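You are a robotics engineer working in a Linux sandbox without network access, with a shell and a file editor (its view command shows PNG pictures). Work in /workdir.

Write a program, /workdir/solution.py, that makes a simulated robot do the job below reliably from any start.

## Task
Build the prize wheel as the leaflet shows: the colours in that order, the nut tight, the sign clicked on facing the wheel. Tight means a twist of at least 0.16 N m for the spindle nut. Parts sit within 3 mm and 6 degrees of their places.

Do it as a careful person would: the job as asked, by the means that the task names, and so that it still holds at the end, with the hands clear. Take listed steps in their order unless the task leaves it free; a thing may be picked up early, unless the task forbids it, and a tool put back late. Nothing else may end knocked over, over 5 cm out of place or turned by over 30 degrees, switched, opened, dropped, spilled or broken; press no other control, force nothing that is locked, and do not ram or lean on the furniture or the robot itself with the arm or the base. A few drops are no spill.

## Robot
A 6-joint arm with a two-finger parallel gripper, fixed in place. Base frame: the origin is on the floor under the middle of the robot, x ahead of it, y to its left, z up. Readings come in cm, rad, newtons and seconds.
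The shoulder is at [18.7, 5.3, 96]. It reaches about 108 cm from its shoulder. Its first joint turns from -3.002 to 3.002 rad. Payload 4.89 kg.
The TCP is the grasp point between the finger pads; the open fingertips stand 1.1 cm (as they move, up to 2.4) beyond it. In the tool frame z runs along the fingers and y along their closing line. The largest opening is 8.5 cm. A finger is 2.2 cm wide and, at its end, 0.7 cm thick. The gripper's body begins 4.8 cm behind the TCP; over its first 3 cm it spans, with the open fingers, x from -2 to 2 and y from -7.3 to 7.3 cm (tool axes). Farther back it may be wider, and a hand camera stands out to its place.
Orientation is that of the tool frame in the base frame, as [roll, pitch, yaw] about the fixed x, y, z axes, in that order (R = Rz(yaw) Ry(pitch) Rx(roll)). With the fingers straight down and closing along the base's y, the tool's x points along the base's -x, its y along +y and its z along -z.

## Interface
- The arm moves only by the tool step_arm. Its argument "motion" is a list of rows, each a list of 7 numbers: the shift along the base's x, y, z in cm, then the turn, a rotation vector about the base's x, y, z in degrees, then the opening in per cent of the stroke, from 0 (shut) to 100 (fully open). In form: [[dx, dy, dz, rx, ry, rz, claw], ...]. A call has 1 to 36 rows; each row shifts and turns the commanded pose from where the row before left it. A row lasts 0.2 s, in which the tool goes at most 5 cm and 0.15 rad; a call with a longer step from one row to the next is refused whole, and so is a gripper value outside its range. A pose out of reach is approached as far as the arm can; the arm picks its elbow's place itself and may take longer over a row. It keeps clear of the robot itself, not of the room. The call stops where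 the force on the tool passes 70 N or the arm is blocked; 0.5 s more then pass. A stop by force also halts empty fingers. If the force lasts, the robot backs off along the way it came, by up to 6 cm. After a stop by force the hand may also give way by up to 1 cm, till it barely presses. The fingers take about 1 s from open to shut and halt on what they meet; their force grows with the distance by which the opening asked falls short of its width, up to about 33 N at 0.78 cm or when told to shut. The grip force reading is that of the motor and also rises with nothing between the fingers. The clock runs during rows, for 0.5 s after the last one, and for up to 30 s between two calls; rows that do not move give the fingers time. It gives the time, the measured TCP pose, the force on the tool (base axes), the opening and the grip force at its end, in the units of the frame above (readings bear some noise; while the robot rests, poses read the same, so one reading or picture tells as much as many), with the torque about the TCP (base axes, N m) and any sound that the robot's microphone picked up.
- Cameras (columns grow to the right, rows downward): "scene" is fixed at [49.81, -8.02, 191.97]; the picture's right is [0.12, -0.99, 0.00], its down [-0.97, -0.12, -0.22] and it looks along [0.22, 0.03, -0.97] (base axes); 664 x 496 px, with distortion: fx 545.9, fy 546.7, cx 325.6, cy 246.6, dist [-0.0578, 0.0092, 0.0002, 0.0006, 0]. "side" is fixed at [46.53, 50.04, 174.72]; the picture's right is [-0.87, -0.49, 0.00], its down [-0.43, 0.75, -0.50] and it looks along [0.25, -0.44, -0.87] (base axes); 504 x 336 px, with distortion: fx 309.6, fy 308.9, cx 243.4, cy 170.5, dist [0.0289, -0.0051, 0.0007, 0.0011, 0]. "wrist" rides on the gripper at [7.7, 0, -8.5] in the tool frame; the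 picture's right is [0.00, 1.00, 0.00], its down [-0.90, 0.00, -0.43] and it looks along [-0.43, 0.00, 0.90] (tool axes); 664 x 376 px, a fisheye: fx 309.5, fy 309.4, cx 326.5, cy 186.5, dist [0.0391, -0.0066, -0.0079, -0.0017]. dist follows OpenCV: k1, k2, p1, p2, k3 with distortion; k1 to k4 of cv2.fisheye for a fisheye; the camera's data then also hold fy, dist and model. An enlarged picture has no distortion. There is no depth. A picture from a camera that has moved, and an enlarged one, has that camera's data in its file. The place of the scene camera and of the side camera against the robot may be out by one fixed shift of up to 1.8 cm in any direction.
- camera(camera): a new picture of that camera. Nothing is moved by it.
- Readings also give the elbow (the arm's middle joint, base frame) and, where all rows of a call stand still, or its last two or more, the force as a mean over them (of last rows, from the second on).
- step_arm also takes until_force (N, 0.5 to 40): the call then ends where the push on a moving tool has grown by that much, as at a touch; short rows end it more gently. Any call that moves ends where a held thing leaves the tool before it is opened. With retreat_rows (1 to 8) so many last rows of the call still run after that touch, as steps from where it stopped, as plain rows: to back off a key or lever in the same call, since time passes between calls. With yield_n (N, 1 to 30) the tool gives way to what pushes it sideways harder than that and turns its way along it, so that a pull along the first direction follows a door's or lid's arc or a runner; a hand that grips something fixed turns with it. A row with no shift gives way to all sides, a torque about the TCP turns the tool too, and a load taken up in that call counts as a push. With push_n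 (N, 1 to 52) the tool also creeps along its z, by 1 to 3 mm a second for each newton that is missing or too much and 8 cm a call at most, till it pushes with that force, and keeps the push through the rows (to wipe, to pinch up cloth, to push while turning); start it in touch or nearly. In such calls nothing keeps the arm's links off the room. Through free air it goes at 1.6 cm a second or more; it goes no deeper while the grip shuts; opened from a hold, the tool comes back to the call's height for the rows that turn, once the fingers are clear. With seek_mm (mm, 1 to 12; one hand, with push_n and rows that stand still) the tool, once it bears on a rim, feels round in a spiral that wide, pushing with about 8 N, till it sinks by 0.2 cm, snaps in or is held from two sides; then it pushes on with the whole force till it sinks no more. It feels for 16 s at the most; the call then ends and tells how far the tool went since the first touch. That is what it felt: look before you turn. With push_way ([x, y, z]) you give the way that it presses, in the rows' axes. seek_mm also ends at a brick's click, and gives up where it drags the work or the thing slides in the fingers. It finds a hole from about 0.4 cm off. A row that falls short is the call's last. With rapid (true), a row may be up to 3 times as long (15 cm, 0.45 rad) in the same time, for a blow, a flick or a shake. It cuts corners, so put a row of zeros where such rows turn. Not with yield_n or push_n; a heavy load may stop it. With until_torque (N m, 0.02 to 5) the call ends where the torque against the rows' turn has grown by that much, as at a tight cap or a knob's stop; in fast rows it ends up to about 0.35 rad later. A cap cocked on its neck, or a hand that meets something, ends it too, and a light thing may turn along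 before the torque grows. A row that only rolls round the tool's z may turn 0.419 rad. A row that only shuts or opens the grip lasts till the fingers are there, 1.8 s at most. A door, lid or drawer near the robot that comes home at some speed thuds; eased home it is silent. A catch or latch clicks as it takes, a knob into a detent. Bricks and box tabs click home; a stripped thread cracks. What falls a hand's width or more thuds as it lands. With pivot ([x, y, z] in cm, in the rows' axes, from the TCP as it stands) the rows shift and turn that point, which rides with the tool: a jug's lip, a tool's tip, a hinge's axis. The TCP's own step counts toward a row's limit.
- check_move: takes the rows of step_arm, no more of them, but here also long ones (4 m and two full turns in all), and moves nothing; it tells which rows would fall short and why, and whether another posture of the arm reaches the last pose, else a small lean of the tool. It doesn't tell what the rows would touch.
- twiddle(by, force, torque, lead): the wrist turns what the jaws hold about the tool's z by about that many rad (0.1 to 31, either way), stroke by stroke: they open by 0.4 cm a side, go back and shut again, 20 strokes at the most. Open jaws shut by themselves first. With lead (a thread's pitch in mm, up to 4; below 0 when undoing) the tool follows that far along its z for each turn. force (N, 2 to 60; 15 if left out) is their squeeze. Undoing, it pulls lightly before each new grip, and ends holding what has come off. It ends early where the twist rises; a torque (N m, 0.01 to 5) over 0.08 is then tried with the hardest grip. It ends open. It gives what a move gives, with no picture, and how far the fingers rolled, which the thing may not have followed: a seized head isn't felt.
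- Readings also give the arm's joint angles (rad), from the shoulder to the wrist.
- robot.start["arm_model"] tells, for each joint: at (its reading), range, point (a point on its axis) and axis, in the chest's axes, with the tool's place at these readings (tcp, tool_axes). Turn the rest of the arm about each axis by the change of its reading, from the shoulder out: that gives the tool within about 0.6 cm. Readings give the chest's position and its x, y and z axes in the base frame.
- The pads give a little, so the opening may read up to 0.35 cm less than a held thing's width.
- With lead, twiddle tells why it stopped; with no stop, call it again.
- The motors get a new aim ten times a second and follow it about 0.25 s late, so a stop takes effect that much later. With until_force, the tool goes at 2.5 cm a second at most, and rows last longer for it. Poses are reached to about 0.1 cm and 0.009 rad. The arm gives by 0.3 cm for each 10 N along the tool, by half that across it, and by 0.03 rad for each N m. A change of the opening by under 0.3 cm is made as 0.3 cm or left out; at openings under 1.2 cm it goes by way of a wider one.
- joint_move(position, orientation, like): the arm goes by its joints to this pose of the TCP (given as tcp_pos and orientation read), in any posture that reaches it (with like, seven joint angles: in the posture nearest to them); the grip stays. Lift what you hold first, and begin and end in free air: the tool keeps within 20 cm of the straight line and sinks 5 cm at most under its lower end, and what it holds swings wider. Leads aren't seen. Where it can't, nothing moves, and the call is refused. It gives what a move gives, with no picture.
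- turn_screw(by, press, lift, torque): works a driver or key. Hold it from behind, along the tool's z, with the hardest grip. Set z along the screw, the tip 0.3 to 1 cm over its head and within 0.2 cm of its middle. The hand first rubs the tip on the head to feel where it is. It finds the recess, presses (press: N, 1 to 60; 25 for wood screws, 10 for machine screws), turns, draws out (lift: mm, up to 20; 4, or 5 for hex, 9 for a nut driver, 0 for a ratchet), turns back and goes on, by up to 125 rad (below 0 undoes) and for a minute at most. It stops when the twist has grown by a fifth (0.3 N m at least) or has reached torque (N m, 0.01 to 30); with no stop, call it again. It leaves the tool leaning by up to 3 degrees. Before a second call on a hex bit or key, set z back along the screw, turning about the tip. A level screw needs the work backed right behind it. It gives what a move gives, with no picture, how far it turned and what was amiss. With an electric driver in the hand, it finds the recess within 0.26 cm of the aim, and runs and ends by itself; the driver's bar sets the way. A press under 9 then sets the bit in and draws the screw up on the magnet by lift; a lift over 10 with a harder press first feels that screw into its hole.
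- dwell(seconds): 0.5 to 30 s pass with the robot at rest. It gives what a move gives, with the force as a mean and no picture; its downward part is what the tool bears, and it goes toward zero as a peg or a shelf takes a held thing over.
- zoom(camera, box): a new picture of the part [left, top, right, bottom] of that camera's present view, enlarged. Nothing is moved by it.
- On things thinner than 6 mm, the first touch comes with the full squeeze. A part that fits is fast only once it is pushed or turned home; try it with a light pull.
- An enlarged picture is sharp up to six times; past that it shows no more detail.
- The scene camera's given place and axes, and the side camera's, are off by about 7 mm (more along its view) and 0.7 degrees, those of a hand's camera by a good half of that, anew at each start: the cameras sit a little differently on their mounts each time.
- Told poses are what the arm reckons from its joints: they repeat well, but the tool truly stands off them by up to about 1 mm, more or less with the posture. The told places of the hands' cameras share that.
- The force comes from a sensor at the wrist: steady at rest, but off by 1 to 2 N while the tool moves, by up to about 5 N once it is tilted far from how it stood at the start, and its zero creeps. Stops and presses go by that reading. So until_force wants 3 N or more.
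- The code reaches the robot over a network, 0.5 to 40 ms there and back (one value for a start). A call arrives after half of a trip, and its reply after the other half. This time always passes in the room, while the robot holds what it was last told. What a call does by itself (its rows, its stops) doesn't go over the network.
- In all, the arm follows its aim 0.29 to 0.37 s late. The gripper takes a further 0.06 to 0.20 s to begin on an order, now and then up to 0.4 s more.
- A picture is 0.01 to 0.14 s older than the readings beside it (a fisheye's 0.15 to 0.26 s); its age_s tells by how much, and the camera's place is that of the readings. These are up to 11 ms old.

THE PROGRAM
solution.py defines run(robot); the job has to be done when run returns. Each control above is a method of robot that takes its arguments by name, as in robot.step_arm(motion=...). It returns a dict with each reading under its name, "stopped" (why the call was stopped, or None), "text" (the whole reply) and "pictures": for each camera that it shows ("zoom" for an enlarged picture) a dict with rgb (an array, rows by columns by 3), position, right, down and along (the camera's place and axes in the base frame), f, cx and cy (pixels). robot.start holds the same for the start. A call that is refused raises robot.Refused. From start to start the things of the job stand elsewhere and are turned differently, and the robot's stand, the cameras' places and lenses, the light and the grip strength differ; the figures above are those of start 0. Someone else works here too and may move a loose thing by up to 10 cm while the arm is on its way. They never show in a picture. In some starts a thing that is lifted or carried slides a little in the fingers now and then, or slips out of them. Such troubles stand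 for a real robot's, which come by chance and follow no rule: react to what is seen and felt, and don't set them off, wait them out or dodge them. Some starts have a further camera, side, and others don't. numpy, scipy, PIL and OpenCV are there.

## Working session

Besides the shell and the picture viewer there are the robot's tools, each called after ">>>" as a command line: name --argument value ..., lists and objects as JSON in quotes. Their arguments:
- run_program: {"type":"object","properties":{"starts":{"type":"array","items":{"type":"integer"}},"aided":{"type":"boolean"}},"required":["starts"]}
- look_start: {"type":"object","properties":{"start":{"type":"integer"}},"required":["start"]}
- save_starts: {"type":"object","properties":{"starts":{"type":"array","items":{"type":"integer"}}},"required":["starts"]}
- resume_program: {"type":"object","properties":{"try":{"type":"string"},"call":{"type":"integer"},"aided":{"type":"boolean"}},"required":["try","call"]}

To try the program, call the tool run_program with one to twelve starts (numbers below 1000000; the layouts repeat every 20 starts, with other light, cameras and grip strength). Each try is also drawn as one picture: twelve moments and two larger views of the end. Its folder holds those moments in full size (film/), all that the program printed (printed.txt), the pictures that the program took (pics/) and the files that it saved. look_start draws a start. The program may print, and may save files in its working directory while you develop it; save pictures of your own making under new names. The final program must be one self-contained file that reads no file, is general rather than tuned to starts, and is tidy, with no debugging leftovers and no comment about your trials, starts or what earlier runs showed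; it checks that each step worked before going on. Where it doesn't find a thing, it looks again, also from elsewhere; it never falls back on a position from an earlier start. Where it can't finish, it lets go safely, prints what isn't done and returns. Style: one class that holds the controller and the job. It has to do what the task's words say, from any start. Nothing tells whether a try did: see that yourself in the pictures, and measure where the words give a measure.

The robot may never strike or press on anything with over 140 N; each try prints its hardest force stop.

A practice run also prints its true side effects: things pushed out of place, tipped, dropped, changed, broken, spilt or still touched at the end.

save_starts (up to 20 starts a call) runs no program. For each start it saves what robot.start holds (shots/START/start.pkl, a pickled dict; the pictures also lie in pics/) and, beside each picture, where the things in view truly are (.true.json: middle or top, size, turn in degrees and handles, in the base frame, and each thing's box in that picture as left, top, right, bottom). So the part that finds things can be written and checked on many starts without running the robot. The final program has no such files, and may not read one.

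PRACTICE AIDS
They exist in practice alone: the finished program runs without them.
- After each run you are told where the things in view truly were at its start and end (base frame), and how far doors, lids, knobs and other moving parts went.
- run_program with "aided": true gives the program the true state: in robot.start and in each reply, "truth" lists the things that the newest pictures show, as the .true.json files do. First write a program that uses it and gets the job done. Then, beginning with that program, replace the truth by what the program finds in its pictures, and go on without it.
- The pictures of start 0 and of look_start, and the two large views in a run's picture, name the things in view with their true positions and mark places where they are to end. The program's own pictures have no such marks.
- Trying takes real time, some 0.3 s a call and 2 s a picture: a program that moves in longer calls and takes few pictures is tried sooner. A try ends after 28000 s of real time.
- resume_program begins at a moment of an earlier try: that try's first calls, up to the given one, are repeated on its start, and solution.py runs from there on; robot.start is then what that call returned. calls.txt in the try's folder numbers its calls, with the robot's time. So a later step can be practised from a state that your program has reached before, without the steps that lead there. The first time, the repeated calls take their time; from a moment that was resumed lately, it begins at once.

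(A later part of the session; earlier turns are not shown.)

View /workdir/v/a.png

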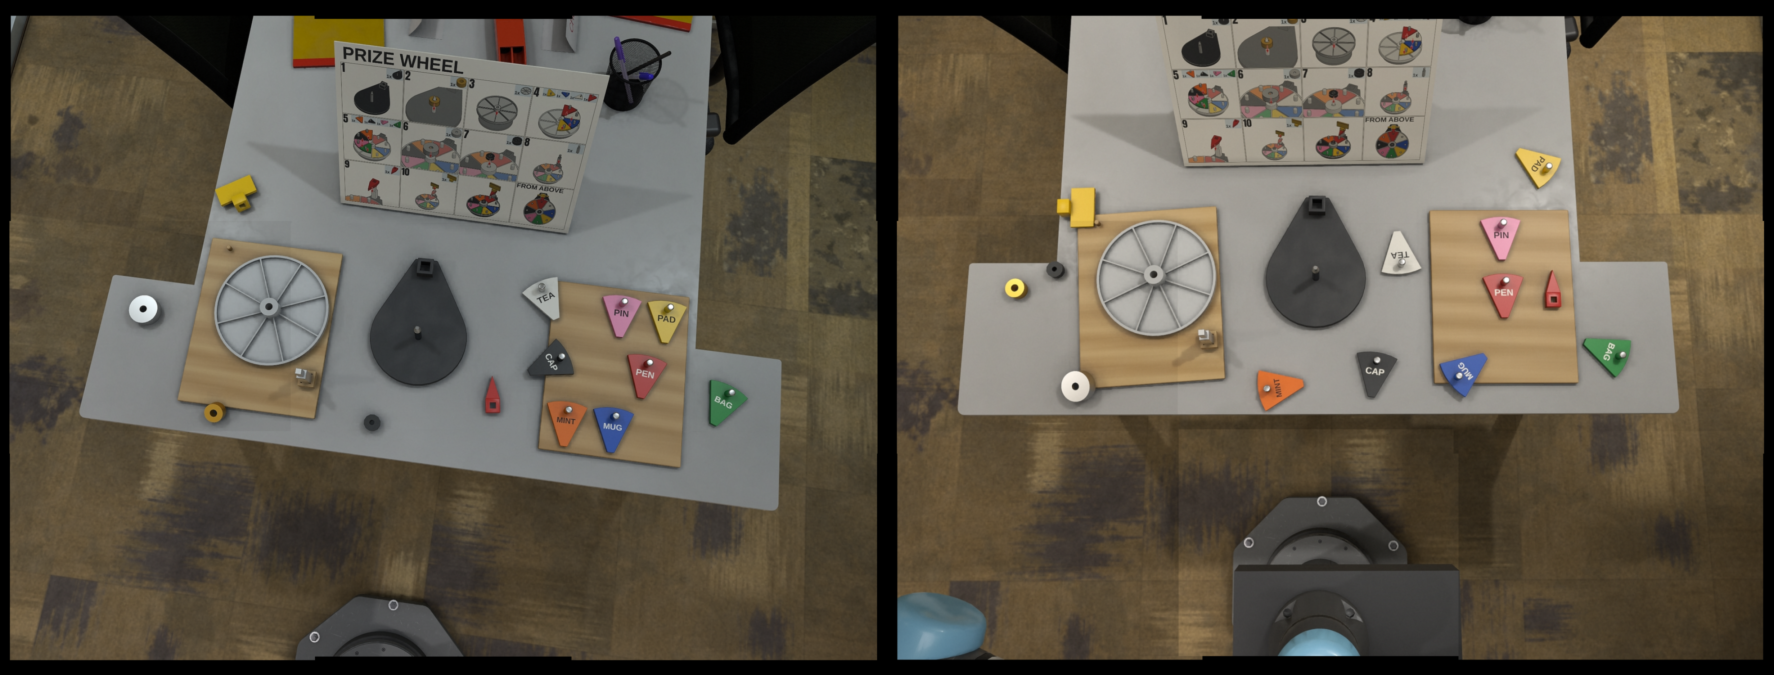

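```bash
cd /workdir && ls && cat src/10_geometry.py src/20_models.py
```

```text
base.py
collect.py
geo.py
mont.py
pics
runs
shots
solution.py
src
start0
t1.py
v
vis.py
"""Builds the prize wheel that the leaflet shows.

Every part has a 3-D model whose edges are fitted to pictures. A part is found, gripped, measured
again in the fingers, put in its place under force control and then checked by camera.
Lengths are in cm, and poses are 4 x 4 matrices in the base frame unless their name says otherwise.
"""
import itertools

import cv2
import numpy as np
from scipy.optimize import least_squares, linear_sum_assignment
from scipy.spatial.transform import Rotation

X, Y, Z = np.eye(3)
FINGERS_DOWN = np.diag([-1.0, 1.0, -1.0, 1.0])


# ---------------------------------------------------------------- poses and solids

def frame(place=(0, 0, 0), turn=(0, 0, 0)):
    pose = np.eye(4)
    pose[:3, :3] = cv2.Rodrigues(np.array(turn, float))[0]
    pose[:3, 3] = place
    return pose


def turned(axis, degrees):
    return frame(turn=np.radians(degrees) * axis)


def inverse(pose):
    result = np.eye(4)
    result[:3, :3] = pose[:3, :3].T
    result[:3, 3] = -pose[:3, :3].T @ pose[:3, 3]
    return result


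def apply(pose, points):
    return np.asarray(points, float) @ pose[:3, :3].T + pose[:3, 3]


def shifted(pose, by):
    return frame(by) @ pose


def unit(vectors):
    return vectors / np.maximum(np.linalg.norm(vectors, axis=-1, keepdims=True), 1e-12)


def turn_between(first, second):
    """Rotation vector, in base axes, that takes the first pose's axes to the second's."""
    return Rotation.from_matrix(second[:3, :3] @ first[:3, :3].T).as_rotvec()


def angle(first, second):
    return np.degrees(np.arccos(np.clip(first @ second, -1, 1)))


def tilt(pose):
    return angle(pose[:3, 2], Z)


def heading(vector):
    return np.degrees(np.arctan2(vector[1], vector[0]))


def wrapped(degrees, period=360.0):
    return (degrees + period / 2) % period - period / 2


def nudged(pose, step, pivot):
    """The pose shifted by step[:3] and turned by step[3:] about the pivot."""
    return frame(pivot + step[:3], step[3:]) @ frame(-pivot) @ pose


def aligned(pose, direction, pivot):
    """The pose turned about the pivot, the shortest way, till its z axis has the direction."""
    turn = unit(np.cross(pose[:3, 2], direction)) * np.radians(angle(pose[:3, 2], direction))
    return nudged(pose, np.r_[0, 0, 0, turn], pivot)


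def circle(radius, sides=40, at=(0, 0)):
    a = np.arange(sides) * 2 * np.pi / sides
    return np.c_[np.cos(a), np.sin(a)] * radius + at


def rectangle(width, length, at=(0, 0)):
    return np.array([[-width, -length], [width, -length], [width, length], [-width, length]]) / 2 + at


def arc(radius, start, end, count):
    a = np.radians(np.linspace(start, end, count))
    return radius * np.c_[np.cos(a), np.sin(a)]


def prism(outline, low, high, step, rims=(0, 1), sides=True, solid=True, pose=np.eye(4)):
    """A convex prism: samples of its edges, and its faces as planes.

    An edge sample is a row of place, direction and the normals of the two faces that meet there;
    the normals are zero where the edge is sharp, and so shows from every side.
    """
    corners = np.asarray(outline, float)
    spans = np.roll(corners, -1, 0) - corners
    ends = np.r_[0, np.cumsum(np.linalg.norm(spans, axis=1))]
    along = np.c_[unit(spans), np.zeros(len(spans))]
    normals = np.cross(along, Z)
    count = max(12, int(ends[-1] / step))
    run = (np.arange(count) + 0.5) / count * ends[-1]
    side = np.searchsorted(ends, run) - 1
    rim = corners[side] + along[side, :2] * (run - ends[side])[:, None]
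    rows = [np.c_[rim, np.full(count, (low, high)[k]), along[side], np.zeros((count, 6))] for k in rims]
    if sides:
        count = max(1, int((high - low) / step))
        for k, corner in enumerate(corners):
            faces = np.r_[normals[k - 1], normals[k]] * (normals[k - 1] @ normals[k] > 0.85)
            rows += [np.r_[corner, low + (j + 0.5) / count * (high - low), Z, faces][None] for j in range(count)]
    hull = np.vstack([np.c_[corners, np.full(len(corners), z)] for z in (low, high)])
    planes = np.vstack([np.c_[normals, (normals[:, :2] * corners).sum(1)], [0, 0, 1, high], [0, 0, -1, -low]])
    middle = (hull.min(0) + hull.max(0)) / 2
    solids = [(planes, middle, np.linalg.norm(hull - middle, axis=1).max(), hull)] if solid else []
    return placed({'edges': np.vstack(rows + [np.zeros((0, 12))]), 'solids': solids}, pose)


def line(outline, height, step, pose=np.eye(4)):
    """The edge samples of a flat, closed line such as the rim of a hole."""
    return prism(outline, height, height, step, rims=(1,), sides=False, solid=False, pose=pose)


def placed_solids(solids, pose):
    result = []
    for planes, middle, radius, hull in solids:
        normals = planes[:, :3] @ pose[:3, :3].T
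        result.append((np.c_[normals, planes[:, 3] + normals @ pose[:3, 3]], apply(pose, middle), radius,
                       apply(pose, hull)))
    return result


def placed(shape, pose):
    edges = (shape['edges'].reshape(-1, 3) @ pose[:3, :3].T).reshape(-1, 12)
    edges[:, :3] += pose[:3, 3]
    return {'edges': edges, 'solids': placed_solids(shape['solids'], pose)}


def joined(*pieces, **traits):
    solids = [solid for piece in pieces for solid in piece['solids']]
    hull = np.vstack([solid[3] for solid in solids])
    middle = (hull.min(0) + hull.max(0)) / 2
    return dict(edges=np.vstack([piece['edges'] for piece in pieces]), solids=solids, hull=hull, middle=middle,
                radius=np.linalg.norm(hull - middle, axis=1).max(), **traits)


def distances(points, solids, within):
    """How far each point is from the nearest solid (a lower bound); 'within' where it is farther."""
    result = np.full(len(points), float(within))
    if solids:
        middles, radii = np.array([s[1] for s in solids]), np.array([s[2] for s in solids])
        rough = np.linalg.norm(points[:, None] - middles, axis=2) - radii
        for k in np.flatnonzero(rough.min(0) < within):
            planes = solids[k][0]
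            result = np.minimum(result, np.maximum((points @ planes[:, :3].T - planes[:, 3]).max(1), rough[:, k]))
    return result


def ray_misses(points, eye, middles):
    """How far the lines of sight from the eye to the points pass from each of the middles."""
    rays, offsets = points - eye, middles - eye
    lengths = np.linalg.norm(rays, axis=1, keepdims=True)
    along = rays / lengths @ offsets.T
    near = np.clip(along, 0, lengths)
    return np.sqrt(np.maximum((offsets ** 2).sum(1) - 2 * along * near + near ** 2, 0))


def hidden(points, eye, solids, balls=None):
    """Which points lie behind one of the solids or balls, seen from the eye."""
    result = np.zeros(len(points), bool)
    if balls is not None:
        result |= (ray_misses(points, eye, balls[:, :3]) < balls[:, 3] + 0.12).any(1)
    if solids:
        near = ray_misses(points, eye, np.array([s[1] for s in solids])) < [s[2] for s in solids]
        for k in np.flatnonzero(near.any(0)):
            planes, rows = solids[k][0], np.flatnonzero(near[:, k] & ~result)
            height = points[rows] @ planes[:, :3].T - planes[:, 3] + 0.03
            drop = height - (planes[:, :3] @ eye - planes[:, 3] + 0.03)
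            crossing = height / np.where(np.abs(drop) < 1e-9, 1e-9, drop)
            enters = np.where(drop > -1e-9, crossing, 0).max(1, initial=0)
            result[rows] = enters < np.where(drop <= -1e-9, crossing, 1).min(1, initial=1)
    return result


# ---------------------------------------------------------------- the kit and the hand

# Each part's own frame stands as it does in the finished wheel: z up, y from the spindle to the post.
# rests: the turns in which a part can lie. period: the turn about z after which it looks the same.
# spots: points on its surface that show its colour.
UPRIGHT = np.eye(4)
RIM = joined(prism(circle(10.0, 96), 0, 1.12, 0.5, rims=(), sides=False), line(circle(10.0, 96), 1.17, 0.4),
             line(circle(9.58, 96), 1.17, 0.5))
SHAPES = {
    'foot': joined(
        prism(np.vstack([arc(8.36, 136.3, 403.7, 50), [[1.96, 14.15], [-1.96, 14.15]]]), 0, 1.25, 0.4, sides=False),
        prism(circle(0.59, 24), 1.25, 6.42, 0.15), prism(circle(0.4, 24), 6.6, 7.7, 0.1, rims=()),
        line(circle(0.29), 7.82, 0.15), prism(rectangle(2.78, 2.78, (0, 12.34)), 1.25, 3.22, 0.2),
        line(rectangle(1.65, 1.65, (0, 12.34)), 3.22, 0.2),
        rests=[UPRIGHT], period=360, spots=circle(5.0, 12)[:, [0, 1, 0]] * [1, 1, 0] + 1.25 * Z),
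    'wheel': joined(
        RIM, prism(circle(1.6), 1.12, 2.97, 0.2, rims=(1,)), line(circle(0.61), 2.97, 0.15),
        *[line(rectangle(0.24, 7.6, (0, 5.6)), 1.12, 0.5, turned(Z, 22.5 + 45 * k)) for k in range(8)],
        rests=[UPRIGHT], period=45, spots=np.c_[circle(6.0, 8), np.full(8, 1.13)]),
    'collar': joined(
        prism(circle(1.594), 0, 1.6, 0.1), line(circle(0.63), 0, 0.1), line(circle(0.63), 1.6, 0.1),
        rests=[UPRIGHT, turned(X, 90)], period=0,
        spots=np.vstack([np.c_[circle(r, 12), np.full(12, z)] for r, z in ((1.1, 0), (1.6, 0.8), (1.1, 1.6))])),
    'cover': joined(
        prism(circle(2.494, 64), 0, 2.0, 0.14), line(circle(0.63), 2.0, 0.08),
        rests=[UPRIGHT, turned(X, 90)], period=0,
        spots=np.vstack([np.c_[circle(r, 12), np.full(12, z)] for r, z in ((2.5, 1.0), (1.6, 2.0))])),
    'nut': joined(
        prism(circle(1.402, 12), 0.4, 1.5, 0.08), prism(circle(0.8, 24), 0, 0.4, 0.08, rims=(0,)),
        line(circle(0.43), 0, 0.08), line(circle(0.43), 1.5, 0.08),
        rests=[UPRIGHT, turned(X, 90) @ turned(Z, 15)], period=30,
        spots=np.vstack([np.c_[circle(r, 12), np.full(12, z)] for r, z in ((1.1, 0.4), (1.4, 0.95), (0.9, 1.5))])),
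    'post': joined(
        prism(rectangle(1.555, 1.555), 0, 5.97, 0.15), prism(rectangle(0.957, 0.957), 5.97, 8.55, 0.1),
        rests=[UPRIGHT, turned(X, 90)], period=90,
        spots=np.vstack([np.c_[circle(0.79, 4), np.full(4, z)] for z in (2.5, 4.0, 5.5)] + [8.55 * Z])),
    'arrow': joined(
        prism(rectangle(2.42, 2.42), 0, 1.17, 0.12), line(rectangle(1.05, 1.05), 1.17, 0.1),
        prism([[0, -5.145], [1.197, -1.21], [-1.197, -1.21]], 0, 1.15, 0.12),
        rests=[UPRIGHT], period=360,
        spots=np.array([[x, y, z] for x, y in ((-0.85, 0), (0.85, 0), (0, 0.85), (0, -1.8), (0, -2.6), (0, -3.4))
                        for z in (0, 1.17)])),
    'sign': joined(
        prism(rectangle(2.42, 2.42), 0.02, 1.97, 0.15), prism(rectangle(6.945, 0.555), 2.0, 5.95, 0.15),
        rests=[UPRIGHT, turned(X, 103)], period=360,
        spots=np.array([[x, y, z] for x in (-3.1, -2.6, 2.6, 3.1) for y, z in ((-0.28, 4.6), (0.28, 4.6), (0, 5.95))]
                       + [[x, y, 1.97] for x in (-0.7, 0.7) for y in (-0.8, 0.8)])),
    'wedge': joined(
        prism(np.vstack([[[-0.557, 1.86], [0.557, 1.86]], arc(9.345, 68.71, 111.29, 12)]), 0, 0.84, 0.15),
        prism(circle(0.594, 24, (0, 7.78)), 0.84, 2.63, 0.15, rims=(0,)), line(circle(0.455, 24, (0, 7.78)), 2.78, 0.15),
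        rests=[UPRIGHT], period=360,
        spots=np.array([[x * side, y, z] for x, y in ((0.3, 2.6), (0.5, 3.4), (0.3, 4.2), (2.2, 7.6), (2.5, 8.3),
                                                      (1.6, 8.5)) for side in (-1, 1) for z in (0, 0.84)])),
    'board': joined(prism(rectangle(29.2, 23.5), 0, 0.9, 0.5, rims=(1,), sides=False),
                    rests=[UPRIGHT], period=180, spots=np.c_[rectangle(27, 21.5), np.full(4, 0.9)]),
    'leaflet': joined(
        prism(rectangle(41.6, 30.0, (0, 15.0)), -0.3, 0, 0.8, rims=(1,), sides=False),
        *[line(rectangle(9.9, 8.6, (x, y)), 0, 1.2) for x in (-15.0, -4.97, 5.07, 15.1) for y in (5.1, 13.85, 22.6)],
        line(circle(2.84, at=(15.2, 3.96)), 0, 0.3),
        rests=[turned(X, 60.75)], period=360, spots=np.c_[np.linspace(2, 19, 8), np.full(8, 28.5), np.zeros(8)]),
}
RACK = (prism(rectangle(2.7, 2.7, (-8.35, -9.65)), 0.9, 2.45, 1)['solids']
        + prism(circle(0.5, 8, (13.35, 8.45)), 0.9, 2.5, 1)['solids'])
LEAFLET_PROP = prism([[-0.5, 30.0], [-0.5, 0.0], [26.0, 14.6]], -21, 21, 9, pose=turned(Y, 90))['solids']
COLOUR_DISC = np.array([15.2, 3.96, 0])

WEDGES = ('red', 'orange', 'yellow', 'green', 'blue', 'pink', 'white', 'black')
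STROKE = 8.5


def shape_of(name):
    return SHAPES['wedge' if name in WEDGES else name.split()[-1]]


def fingertip(gap):
    """How far the fingertips stand beyond the TCP at this opening."""
    return float(np.interp(gap, (0, 2.1, 3.46, 5.13, 6.84, 8.5), (2.42, 2.39, 2.29, 2.05, 1.69, 1.1)))


def hand_balls(gap):
    """The hand as balls (x, y, z, radius) in the tool frame; the fingers' pads come first."""
    tip, half = fingertip(gap), gap / 2
    balls = [(x, side * (half + 0.35), tip - back, 0.35) for back in np.arange(0.35, 3.7, 0.55)
             for x in (-0.75, -0.25, 0.25, 0.75) for side in (-1, 1)]
    for side in (-1, 1):
        balls += [(x, side * (half + out), tip - back, radius) for x in (-0.45, 0.45)
                  for out, back, radius in ((0.6, 1.9, 0.55), (0.8, 2.7, 0.7), (1.1, 3.6, 0.9), (1.4, 4.7, 1.2))]
        balls += [(0, side * (half + 1.5), tip - 6.0, 1.7), (0, side * (half / 2 + 3.0), -6.4, 2.1),
                  (0, side * 4.8, -8.6, 2.4), (0, side * 2.0, -6.9, 2.2)]
    balls += [(0, 0, -9.5, 4.0), (0, 0, -14.0, 4.6), (0, 0, -19.0, 4.8)]
    return np.array(balls)


CAMERA_BALLS = np.array([(x, y, z, 2.0) for x, z in ((8.5, -9.6), (5.5, -11.0)) for y in (-2.6, 0, 2.6)])
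```

```bash
cd /workdir && cat src/30_vision.py src/40_arm.py collect.py
```

```text
# ---------------------------------------------------------------- pictures

def make_view(picture, camera, white, balls=None):
    """An enlarged picture with the camera's pose, the colour of the bare table and the hand in it."""
    return dict(image=cv2.GaussianBlur(picture['rgb'].astype(np.float32), (0, 0), 0.8), f=picture['f'],
                centre=np.array([picture['cx'], picture['cy']]), camera=camera, white=white, balls=balls)


def camera_pose(picture):
    pose = np.eye(4)
    axes = np.c_[picture['right'], picture['down'], picture['along']]
    pose[:3, :3], pose[:3, 3] = Rotation.from_matrix(axes).as_matrix(), picture['position']
    return pose


def project(view, points):
    local = (points - view['camera'][:3, 3]) @ view['camera'][:3, :3]
    return local[..., :2] / np.maximum(local[..., 2:], 0.1) * view['f'] + view['centre']


def inside(view, pixels, margin=3):
    return ((pixels > margin) & (pixels < np.array(view['image'].shape[1::-1]) - 1 - margin)).all(-1)


def sample(image, pixels):
    pixels = pixels.astype(np.float32)
    return cv2.remap(image, pixels[..., 0], pixels[..., 1], cv2.INTER_LINEAR, borderMode=cv2.BORDER_REPLICATE)


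def seen_edges(shape, pose, view, others=(), whole=False):
    """Places and directions of the edge samples that the view should show."""
    eye, edges = view['camera'][:3, 3], shape['edges']
    own_eye = apply(inverse(pose), eye)
    sight = own_eye - edges[:, :3]
    edges = edges[(sight * edges[:, 6:9]).sum(1) * (sight * edges[:, 9:]).sum(1) <= 0]
    edges = edges[~hidden(edges[:, :3], own_eye, shape['solids'])]
    points, directions = apply(pose, edges[:, :3]), edges[:, 3:6] @ pose[:3, :3].T
    if whole:
        return points, directions
    shown = inside(view, project(view, points)) & ~hidden(points, eye, others, view['balls'])
    return points[shown], directions[shown]


def steps_across(view, pixels, normals, reach):
    """Offsets and strengths (0 to 1) of the four clearest steps of colour on each line."""
    offsets = np.arange(-reach - 2, reach + 3)
    lines = pixels[:, None] + offsets[:, None] * normals[:, None]
    sideways = normals[:, None, ::-1] * [1, -1]
    profile = np.mean([sample(view['image'], lines + k * sideways) for k in (-4, -2, 0, 2, 4)], 0) + 12
    slope = np.linalg.norm(profile[:, 2:] - profile[:, :-2], axis=2)
    contrast = slope[:, 1:-1] / np.linalg.norm(cv2.blur(profile, (5, 1))[:, 2:-2], axis=2)
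    peaks = contrast * ((slope[:, 1:-1] >= slope[:, :-2]) & (slope[:, 1:-1] > slope[:, 2:]))
    best, rows = np.argsort(-peaks, axis=1)[:, :4], np.arange(len(pixels))[:, None]
    before, top, after = (slope[rows, best + k] for k in range(3))
    exact = np.clip(0.5 * (before - after) / np.minimum(before - 2 * top + after, -1e-6), -0.5, 0.5)
    return best - reach + exact, np.clip((peaks[rows, best] - 0.012) / 0.05, 0, 1)


def measure_edges(shape, pose, view, others, pivot, blur):
    """For each edge sample in view: how a step of the pose moves it, and the picture's edges near it."""
    points, directions = seen_edges(shape, pose, view, others)
    if len(points) < 8:
        return None
    pixels = project(view, points)
    normals = unit(project(view, points + 0.01 * directions) - pixels)[:, ::-1] * [1, -1]
    axes = view['camera'][:3, :3]
    scales = view['f'] / ((points - view['camera'][:3, 3]) @ axes[:, 2])
    slant = -(normals * (pixels - view['centre'])).sum(1) / view['f']
    gradient = np.c_[normals, slant] @ axes.T * scales[:, None]
    scale = np.median(scales)
    width = max(blur * scale, 0.8)
    offsets, strengths = steps_across(view, pixels, normals, int(2.5 * width) + 3)
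    return np.c_[gradient, np.cross(points - pivot, gradient)], offsets, strengths, width, scale


def fit(shape, pose, views, freedom, blur=0.2, others=()):
    """Fits a shape's edges to the views, from a pose about twice 'blur' off at most.

    freedom: how far the pose may be off sideways, in height (cm), in tilt and in turn (degrees).
    Returns the pose, the share of its edges that each view confirms, and the fit's information matrix.
    """
    side, height, lean, turn = freedom
    prior = np.diag(np.r_[side, side, height, np.radians([lean, lean, turn])] ** -2.0)
    total, information = np.zeros(6), prior
    for blur in np.geomspace(blur, 0.02, 2 + int(2.2 * np.log(blur / 0.02))):
        pivot = apply(pose, shape['middle'])
        measured = [measure_edges(shape, pose, view, others, pivot, blur) for view in views]
        step = np.zeros(6)
        for _ in range(6):
            information, pull = prior.copy(), -prior @ total
            for jacobian, offsets, strengths, width, scale in filter(None, measured):
                weights = strengths * np.exp(-0.5 * ((offsets - (jacobian @ step)[:, None]) / width) ** 2)
                weights /= (weights.sum(1, keepdims=True) + 0.15) * ((0.04 * scale) ** 2 + width ** 2)
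                information += jacobian.T @ (jacobian * weights.sum(1)[:, None])
                pull += jacobian.T @ (weights * offsets).sum(1)
            step = np.linalg.solve(information, pull)
        pose, total = nudged(pose, step, pivot), total + step
    support = np.zeros(len(views))
    for k, found in enumerate(measured):
        if found:
            jacobian, offsets, strengths, _, scale = found
            close = np.exp(-0.5 * ((offsets - (jacobian @ step)[:, None]) / max(0.035 * scale, 1.0)) ** 2)
            support[k] = (np.sqrt(strengths) * close).max(1).sum() / max(len(offsets), 40)
    return pose, support, information


def tone(rgb, white):
    """Colour as red against green, yellow against blue, and lightness, all against the bare table."""
    red, green, blue = np.moveaxis((rgb + 4.0) / (white + 4.0), -1, 0)
    total = red + green + blue
    return np.stack([(red - green) / total, (red + green - 2 * blue) / total / 2, np.log(total / 3)], -1)


def colour_at(view, points, solids=()):
    """The median colour of those points that the view shows, or None."""
    pixels = project(view, points)
    shown = inside(view, pixels) & ~hidden(points, view['camera'][:3, 3], solids, view['balls'])
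    return np.median(sample(view['image'], pixels[shown][None])[0], axis=0) if shown.any() else None


def resting(shape, rest, spot, yaw):
    """The pose of a shape that lies in this rest with its middle above the spot."""
    pose = turned(Z, yaw) @ rest
    return shifted(pose, spot - np.r_[apply(pose, shape['middle'])[:2], apply(pose, shape['hull'])[:, 2].min()])


def search(shape, view, spot, half, likeness=None, count=2):
    """Likely poses, best first, of a shape that rests within 'half' of the spot; each with a score.

    The view is flattened onto the table, and the directions of the shape's edges are slid over it.
    likeness tells from a picture where the shape's colour is.
    """
    cell = float(np.clip(shape['radius'] / 28, 0.1, 0.4))
    level = spot[2] + min(1.0, shape['middle'][2] * 2)
    eye = view['camera'][:3, 3]
    templates = []
    for k, rest in enumerate(shape['rests']):
        period = shape['period'] if tilt(rest) < 1 else 360
        for yaw in np.arange(0, max(period, 1), 7.5 if shape['radius'] > 6 else 15 if shape['radius'] < 3 else 10):
            pose = resting(shape, rest, spot, yaw)
            points, directions = seen_edges(shape, pose, view, whole=True)
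            spots = apply(pose, shape['spots'])
            spots = spots[~hidden(spots, eye, placed_solids(shape['solids'], pose))]
            flat = [((eye + (p - eye) * (level - eye[2]) / (p[:, 2:] - eye[2])) - spot)[:, :2] / cell
                    for p in (points, points + 0.01 * directions, spots)]
            if len(points) and len(spots):
                templates.append((pose, flat[0], unit(flat[1] - flat[0]), flat[2]))
    if not templates:
        return []
    border = int(min(max(np.abs(t[1]).max() for t in templates), 120)) + 2
    size = int(half / cell)
    grid = np.arange(-size - border, size + border + 1) * cell
    ground = np.stack([*np.meshgrid(spot[0] + grid, spot[1] + grid), np.full((len(grid),) * 2, level)], -1)
    pixels = project(view, ground)
    blur = 0.4 * cell * view['f'] / np.linalg.norm(spot - eye)
    flat = sample(cv2.GaussianBlur(view['image'], (0, 0), blur) if blur > 0.7 else view['image'], pixels)
    shown = inside(view, pixels).astype(np.float32)
    light = np.linalg.norm(cv2.blur(flat, (3, 3)) + 12, axis=2, keepdims=True)
    across, down = (cv2.Sobel(flat, -1, k, 1 - k, scale=0.25) / light for k in (1, 0))
    moments = [cv2.GaussianBlur(m.sum(2) * shown, (0, 0), 1.1)
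               for m in (down ** 2 - across ** 2, -2 * across * down, down ** 2 + across ** 2)]
    colour = shown * (likeness(flat) if likeness else 0)
    field = np.dstack([moments[0] / (moments[2] + 0.0012), moments[1] / (moments[2] + 0.0012), colour])
    found = []
    for pose, points, along, spots in templates:
        template = np.zeros((2 * border + 1, 2 * border + 1, 3), np.float32)
        layers = ((points, along[:, 0] ** 2 - along[:, 1] ** 2), (points, 2 * along[:, 0] * along[:, 1]), (spots, 0.5))
        for k, (where, value) in enumerate(layers):
            columns, rows = np.clip(np.rint(where).astype(int) + border, 0, 2 * border).T
            np.add.at(template[..., k], (rows, columns), value / len(where))
        scores = cv2.matchTemplate(field.astype(np.float32), template, cv2.TM_CCORR)
        for _ in range(count):
            _, score, _, at = cv2.minMaxLoc(scores)
            found.append((score, shifted(pose, np.r_[(np.array(at) - size) * cell, 0])))
            cv2.circle(scores, at, int(0.6 * shape['radius'] / cell), -1, -1)
    return sorted(found, key=lambda entry: -entry[0])


def distinct(found, shape, count, degrees=25):
    """The first few of the scored poses that aren't near copies of an earlier one."""
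    kept = []
    for entry in found:
        middle = apply(entry[1], shape['middle'])
        if not any(np.linalg.norm(middle - apply(other[1], shape['middle'])) < max(1.0, 0.25 * shape['radius'])
                   and mismatch(shape, entry[1], other[1])[1] < degrees for other in kept):
            kept.append(entry)
            if len(kept) == count:
                break
    return kept


def mismatch(shape, pose, goal):
    """How far a pose is from the goal in cm and in degrees, but for turns that leave the shape the same."""
    distance = np.linalg.norm(apply(pose, shape['middle']) - apply(goal, shape['middle']))
    lean = angle(pose[:3, 2], goal[:3, 2])
    if not shape['period']:
        return distance, lean
    turn = heading((inverse(goal) @ aligned(pose, goal[:3, 2], pose[:3, 3]))[:3, 0])
    return distance, max(lean, abs(wrapped(turn, shape['period'])))


class PrizeWheelBuilder:
    """Controls the robot and does the job."""

    def __init__(self, robot):
        self.robot = robot
        self.reading = robot.start
        self.aim = self.tool()
        self.claw = 100.0
        self.table = 75.0
        self.poses = {}
        self.seats = {}
        self.fixtures = []
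        self.held = None
        self.grasp = None
        self.white = {'scene': np.full(3, 128.0), 'wrist': np.full(3, 128.0)}
        self.mount = inverse(self.aim) @ camera_pose(robot.start['pictures']['wrist'])
        self.lens_error = {'scene': np.eye(4), 'wrist': np.eye(4)}
        arm = robot.start['arm_model']
        points, axes = np.array(arm['point']), np.array(arm['axis'])
        self.limits = np.array(arm['range'])[[0, 1, 3, 4, 5, 6]]
        self.shoulder = points[0] + robot.start['chest position']
        self.links = [np.linalg.norm(np.cross(points[b] - points[a], axes[1])) for a, b in ((1, 3), (3, 4), (4, 6))]
        self.links[2] = abs((points[6] - points[4]) @ axes[5])
        self.side_offset = (points[6] - points[0]) @ axes[1]
        self.hand_length = (arm['tcp'] - points[5]) @ axes[6]

    # ------------------------------------------------------------ where things are

    def where(self, name):
        if name == self.held:
            return self.tool() @ inverse(self.grasp)
        if name in self.seats:
            carrier, seat = self.seats[name]
            return self.where(carrier) @ seat
        return self.poses[name]

    def middle(self, name):
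        return apply(self.where(name), shape_of(name)['middle'])

    def solids(self, without=()):
        """Everything that is known to stand on the table."""
        result = list(self.fixtures)
        for name in self.poses:
            if name != self.held and name not in without:
                own = shape_of(name)['solids'] + (LEAFLET_PROP if name == 'leaflet' else [])
                result += placed_solids(own, self.where(name))
        return result

    # ------------------------------------------------------------ the arm

    def tool(self):
        pose = frame(self.reading['tcp_pos'])
        pose[:3, :3] = Rotation.from_euler('xyz', self.reading['orientation']).as_matrix()
        return pose

    def gap(self):
        return self.reading['finger_gap']

    def posture(self, pose, slack=0.0):
        """Joint angles for a tool pose and the arm's wrist as balls, or None out of easy reach."""
        upper, fore, link = self.links
        wrist = pose[:3, 3] - self.hand_length * pose[:3, 2] - self.shoulder
        if np.hypot(*wrist[:2]) < self.side_offset + 5:
            return None
        swing = np.arctan2(wrist[1], wrist[0]) - np.arcsin(self.side_offset / np.hypot(*wrist[:2]))
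        plane = frame(turn=swing * Z)
        rest = (plane.T @ pose @ FINGERS_DOWN)[:3, :3]
        pitch, lean, roll = np.arctan2(rest[0, 2], rest[2, 2]), -np.arcsin(rest[1, 2]), np.arctan2(rest[1, 0], rest[1, 1])
        ahead, left = plane[:3, 0], plane[:3, 1]
        bend = wrist - link * (np.cos(pitch) * ahead - np.sin(pitch) * Z)
        out, up = bend @ ahead, bend[2]
        cosine = (out ** 2 + up ** 2 - upper ** 2 - fore ** 2) / (2 * upper * fore)
        if abs(cosine) > np.cos(0.26 - slack) or abs(lean) > 1.2:
            return None
        elbow = np.arccos(cosine)
        lift = np.arctan2(out, up) - np.arctan2(fore * np.sin(elbow), upper + fore * cosine)
        joints = np.array([swing, lift, elbow, lift + elbow - pitch, np.pi / 2 - lean, -roll])
        if (np.abs(joints - self.limits.mean(1)) > np.ptp(self.limits, axis=1) / 2 - 0.15 + slack).any():
            return None
        end = bend - self.side_offset * left
        back = -(np.sin(lift + elbow) * ahead + np.cos(lift + elbow) * Z)
        middles = np.array([wrist, wrist - 2 * pose[:3, 2], bend, (bend + end) / 2, end, end + 9 * back, end + 18 * back])
        return joints, np.c_[middles + self.shoulder, np.full(len(middles), 6.0)]

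    @staticmethod
    def orientation(joints):
        """The tool's axes at these joint angles."""
        swing, lift, elbow, bend, lean, roll = joints
        return (frame(turn=swing * Z) @ frame(turn=(lift + elbow - bend) * Y) @ frame(turn=(np.pi / 2 - lean) * X)
                @ frame(turn=-roll * Z) @ FINGERS_DOWN)

    def clearance(self, pose, gap, solids, slack=0.0, load=None):
        """The room round the hand, the arm and a load at a tool pose; -9 out of reach."""
        posture = self.posture(pose, slack)
        if posture is None:
            return -9.0
        balls = np.vstack([hand_balls(gap), CAMERA_BALLS] + ([] if load is None else [load]))
        balls[:, :3] = apply(pose, balls[:, :3])
        balls = np.vstack([balls, posture[1]])
        room = np.minimum(distances(balls[:, :3], solids, 9), balls[:, 2] - self.table)
        return (room - balls[:, 3] - 0.5 * (balls[:, 3] > 1.8)).min()

    def note(self, reply):
        self.reading = reply
        return reply

    def move(self, poses, pace=4.5, rest=2, **options):
        """Moves the tool straight from pose to pose, at most 'pace' cm a row. Returns why it stopped early."""
        rows, aims = [], [self.aim]
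        for pose in poses:
            start = aims[-1]
            shift, turn = pose[:3, 3] - start[:3, 3], turn_between(start, pose)
            count = int(np.ceil(max(np.linalg.norm(shift) / pace, np.linalg.norm(turn) / min(0.14, 0.1 * pace), 1e-9)))
            rows += [[*(shift / count), *np.degrees(turn / count), self.claw]] * count
            aims += [nudged(start, np.r_[shift, turn] * (k + 1) / count, start[:3, 3]) for k in range(count)]
        rows += [[0, 0, 0, 0, 0, 0, self.claw]] * rest
        for first in range(0, len(rows), 36):
            motion = [[float(value) for value in row] for row in rows[first:first + 36]]
            stopped = self.note(self.robot.step_arm(motion=motion, **options))['stopped']
            if stopped:
                self.aim = self.tool()
                return stopped
        self.aim = aims[-1]
        if np.linalg.norm(self.aim[:3, 3] - self.reading['tcp_pos']) > 1.5 or 'push_n' in options:
            self.aim = self.tool()
        return None

    def set_gap(self, gap):
        self.claw = float(np.clip(100 * gap / STROKE, 0, 100))
        self.move([], rest=1)

    def between(self, first, second):
        """Poses on the straight line between two, turning the way that the wrist's joints allow."""
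        ends = [self.posture(pose, 0.2) for pose in (first, second)]
        if None in ends:
            return None
        shift, change = second[:3, 3] - first[:3, 3], ends[1][0] - ends[0][0]
        turn = np.abs([change[0] - change[5], change[1] + change[2] - change[3], change[4]]).sum()
        count = int(np.ceil(max(np.linalg.norm(shift) / 2.2, turn / 0.13, 1e-9)))
        return [shifted(self.orientation(ends[0][0] + change * part), first[:3, 3] + shift * part)
                for part in np.arange(1, count + 1) / count]

    def load_balls(self):
        """The held part as balls in the tool frame."""
        if not self.held:
            return None
        shape = shape_of(self.held)
        grid = np.array(list(itertools.product(*[np.linspace(low, high, 2 + int((high - low) / 1.1)) for low, high
                                                 in zip(shape['hull'].min(0), shape['hull'].max(0))])))
        points = np.vstack([grid[distances(grid, shape['solids'], 1) < 0.3], shape['hull'][::3]])
        return np.c_[apply(inverse(self.grasp), points), np.zeros(len(points))]

    def route(self, goal):
        """The lowest clear way to a tool pose as a list of poses, or None."""
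        solids, load, gap = self.solids(), self.load_balls(), self.gap()
        needs = [min(1.3, self.clearance(pose, gap, solids, 0.2, load) - 0.15) for pose in (self.aim, goal)]
        top = max(self.aim[2, 3], goal[2, 3])
        ways = sorted(itertools.product((None, 0, 1.5, 3, 5, 8, 12, 18, 26), (0, 4, 12, 24)),
                      key=lambda way: -1 + way[1] * 99 if way[0] is None else way[0] + 0.4 * way[1])
        for rise, tuck in ways:
            corners = [self.aim, goal]
            if rise is not None:
                for k, pose in enumerate((self.aim, goal)):
                    outward = (pose[:3, 3] - self.shoulder) * [1, 1, 0]
                    inward = -unit(outward) * np.clip(np.linalg.norm(outward) - 48, 0, tuck)
                    corners.insert(k + 1, shifted(pose, inward + (top + rise - pose[2, 3]) * Z))
            legs = [self.between(a, b) for a, b in zip(corners, corners[1:])]
            if None in legs:
                continue
            path = sum(legs, [])
            for pose in path[::4] + path:
                need = min([1.3] + [least + 0.25 * max(np.linalg.norm(pose[:3, 3] - end[:3, 3]) - 3, 0)
                                    for least, end in zip(needs, (self.aim, goal))])
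                if self.clearance(pose, gap, solids, 0.1, load) < need:
                    break
            else:
                return path
        return None

    def travel(self, goal, rest=3):
        """Goes to a tool pose through free air."""
        path = self.route(goal)
        if path is None:
            raise RuntimeError('there is no clear way for the arm')
        stopped = self.move(path, rest=rest)
        if stopped:
            raise RuntimeError(f'the arm was {stopped}')

    # ------------------------------------------------------------ the cameras

    def wrist_camera(self, pose):
        return pose @ self.mount @ self.lens_error['wrist']

    def snapshot(self, spot, radius):
        """An enlarged wrist picture of the ball round the spot."""
        lens = self.robot.start['pictures']['wrist']
        local = apply(inverse(self.wrist_camera(self.tool())), spot)
        off_axis = np.arctan2(np.hypot(*local[:2]), local[2])
        middle = unit(local[:2]) * lens['f'] * off_axis * (1 + lens['dist'][0] * off_axis ** 2) + [lens['cx'], lens['cy']]
        half = np.clip(lens['f'] * np.arcsin(min(radius / np.linalg.norm(local), 0.7)), 50, None)
        size = np.array(lens['rgb'].shape[1::-1])
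        middle = np.clip(middle, 20, size - 20)
        box = np.r_[np.maximum(middle - half, 0), np.minimum(middle + half, size)]
        picture = self.robot.zoom(camera='wrist', box=[int(value) for value in box])['pictures']['zoom']
        tool = camera_pose(picture) @ inverse(self.mount)
        balls = hand_balls(self.gap())
        balls[:, :3] = apply(tool, balls[:, :3])
        return dict(make_view(picture, self.wrist_camera(tool), self.white['wrist'], balls), tool=tool)

    def look_at(self, spot, radius, distance, pitch=-12, yaw=0):
        """Takes the wrist camera to about this distance from the spot and returns its picture.

        At a pitch of -12 degrees the camera looks straight down; yaw counts from the way outward.
        """
        solids, load = self.solids(), self.load_balls()
        sight = self.mount[:3, :3] @ [0, -np.sin(0.23), np.cos(0.23)]
        options = itertools.product((0, 10, 20, 30, 42, 55), (0, -25, 25, -55, 55, -90, 90), (1, 1.25, 1.6))
        for lean, swing, far in sorted(options, key=lambda o: o[0] + 0.4 * abs(o[1]) + 50 * o[2]):
            pose = turned(Z, heading(spot - self.shoulder) + yaw + swing) @ turned(Y, -pitch - lean) @ FINGERS_DOWN
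            pose[:3, 3] = spot - pose[:3, :3] @ (far * distance * sight + self.mount[:3, 3])
            tall = [solid for solid in solids if solid[2] > 20 and np.linalg.norm(solid[1] - spot) > 1]
            if (self.clearance(pose, self.gap(), solids, load=load) > 1.5
                    and not hidden(spot[None] + 1.5 * Z, self.wrist_camera(pose)[:3, 3], tall)[0] and self.route(pose)):
                self.travel(pose)
                return self.snapshot(spot, radius)
        raise RuntimeError('there is no place to look from')

    def overview(self):
        """Swings the arm aside and joins enlarged pictures of the scene camera into one view."""
        side = 1 if self.aim[1, 3] > 25 else -1
        self.travel(turned(Z, side * 78) @ shifted(FINGERS_DOWN, [46, 0, self.table + 36]), rest=0)
        lens = self.robot.start['pictures']['scene']
        size, scale = np.array(lens['rgb'].shape[1::-1]), 2.8
        whole = dict(rgb=None, f=lens['f'] * scale, cx=(lens['cx'] + 20) * scale, cy=(lens['cy'] + 20) * scale)
        canvas = np.zeros((*((size[::-1] + 40) * scale).astype(int), 3), np.uint8)
        for corner in itertools.product(range(3), repeat=2):
            box = np.r_[np.maximum(size * corner / 3 - 8, 0), np.minimum(size * (np.array(corner) + 1) / 3 + 8, size)]
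            tile = self.robot.zoom(camera='scene', box=[int(value) for value in box])['pictures']['zoom']
            ratio = whole['f'] / tile['f']
            warp = np.array([[ratio, 0, whole['cx'] - ratio * tile['cx']], [0, ratio, whole['cy'] - ratio * tile['cy']]])
            cv2.warpAffine(tile['rgb'], warp, canvas.shape[1::-1], canvas, cv2.INTER_LINEAR, cv2.BORDER_TRANSPARENT)
        return make_view(dict(whole, rgb=canvas), self.lens_error['scene'] @ camera_pose(lens), self.white['scene'])


import pickle
TN={'prize wheel foot':'foot','spinning wheel':'wheel','bearing collar':'collar','hub cover':'cover','spindle nut':'nut','pointer post':'post','pointer arrow':'arrow','prize wheel sign':'sign',**{c+' prize wedge':c for c in WEDGES}}
def pack(v): return dict(v,image=cv2.imencode('.png',np.clip(v['image']+.5,0,255).astype(np.uint8))[1])
def run(robot):
    b=PrizeWheelBuilder(robot); out={}
    print(b.links,b.side_offset,b.hand_length,b.shoulder,b.posture(b.aim)[0],robot.start['joint angles'])
    tr={TN[t['name']]:t for t in robot.start['truth']}; out['truth']=tr; out['mount']=b.mount
    for n,t in tr.items(): b.poses[n]=frame(t['centre'])@turned(Z,t['yaw'])@turned(X,t['tilt'] if t['tilt']>60 else 0)@frame(-shape_of(n)['middle'])
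    w=tr['wheel']['centre']
    b.poses['leaflet']=frame([w[0]+17,w[1]-30,75.2])@turned(Z,-90)@turned(X,60.75)
    out['scene']=pack(b.overview())
    out['cal']=[]
    for pitch,yaw in ((-12,0),(18,0),(12,-75),(-25,-80),(-25,80),(12,75)):
        out['cal'].append(pack(b.look_at(b.middle('wheel'),11.5,27,pitch,yaw)))
    for n in tr:
        if n=='wheel': continue
        r=shape_of(n)['radius']
        try:
            out[n]=[pack(b.look_at(b.middle(n)+[.5,-.5,0],r+3,max(22,2.3*r),-12)),pack(b.look_at(b.middle(n),r+1.2,max(19,2.3*r),18))]
        except RuntimeError as e: print(n,e)
    out['leaflet']=pack(b.look_at(apply(b.poses['leaflet'],[0,15,0]),26,48,25))
    pickle.dump(out,open('data.pkl','wb'))
```

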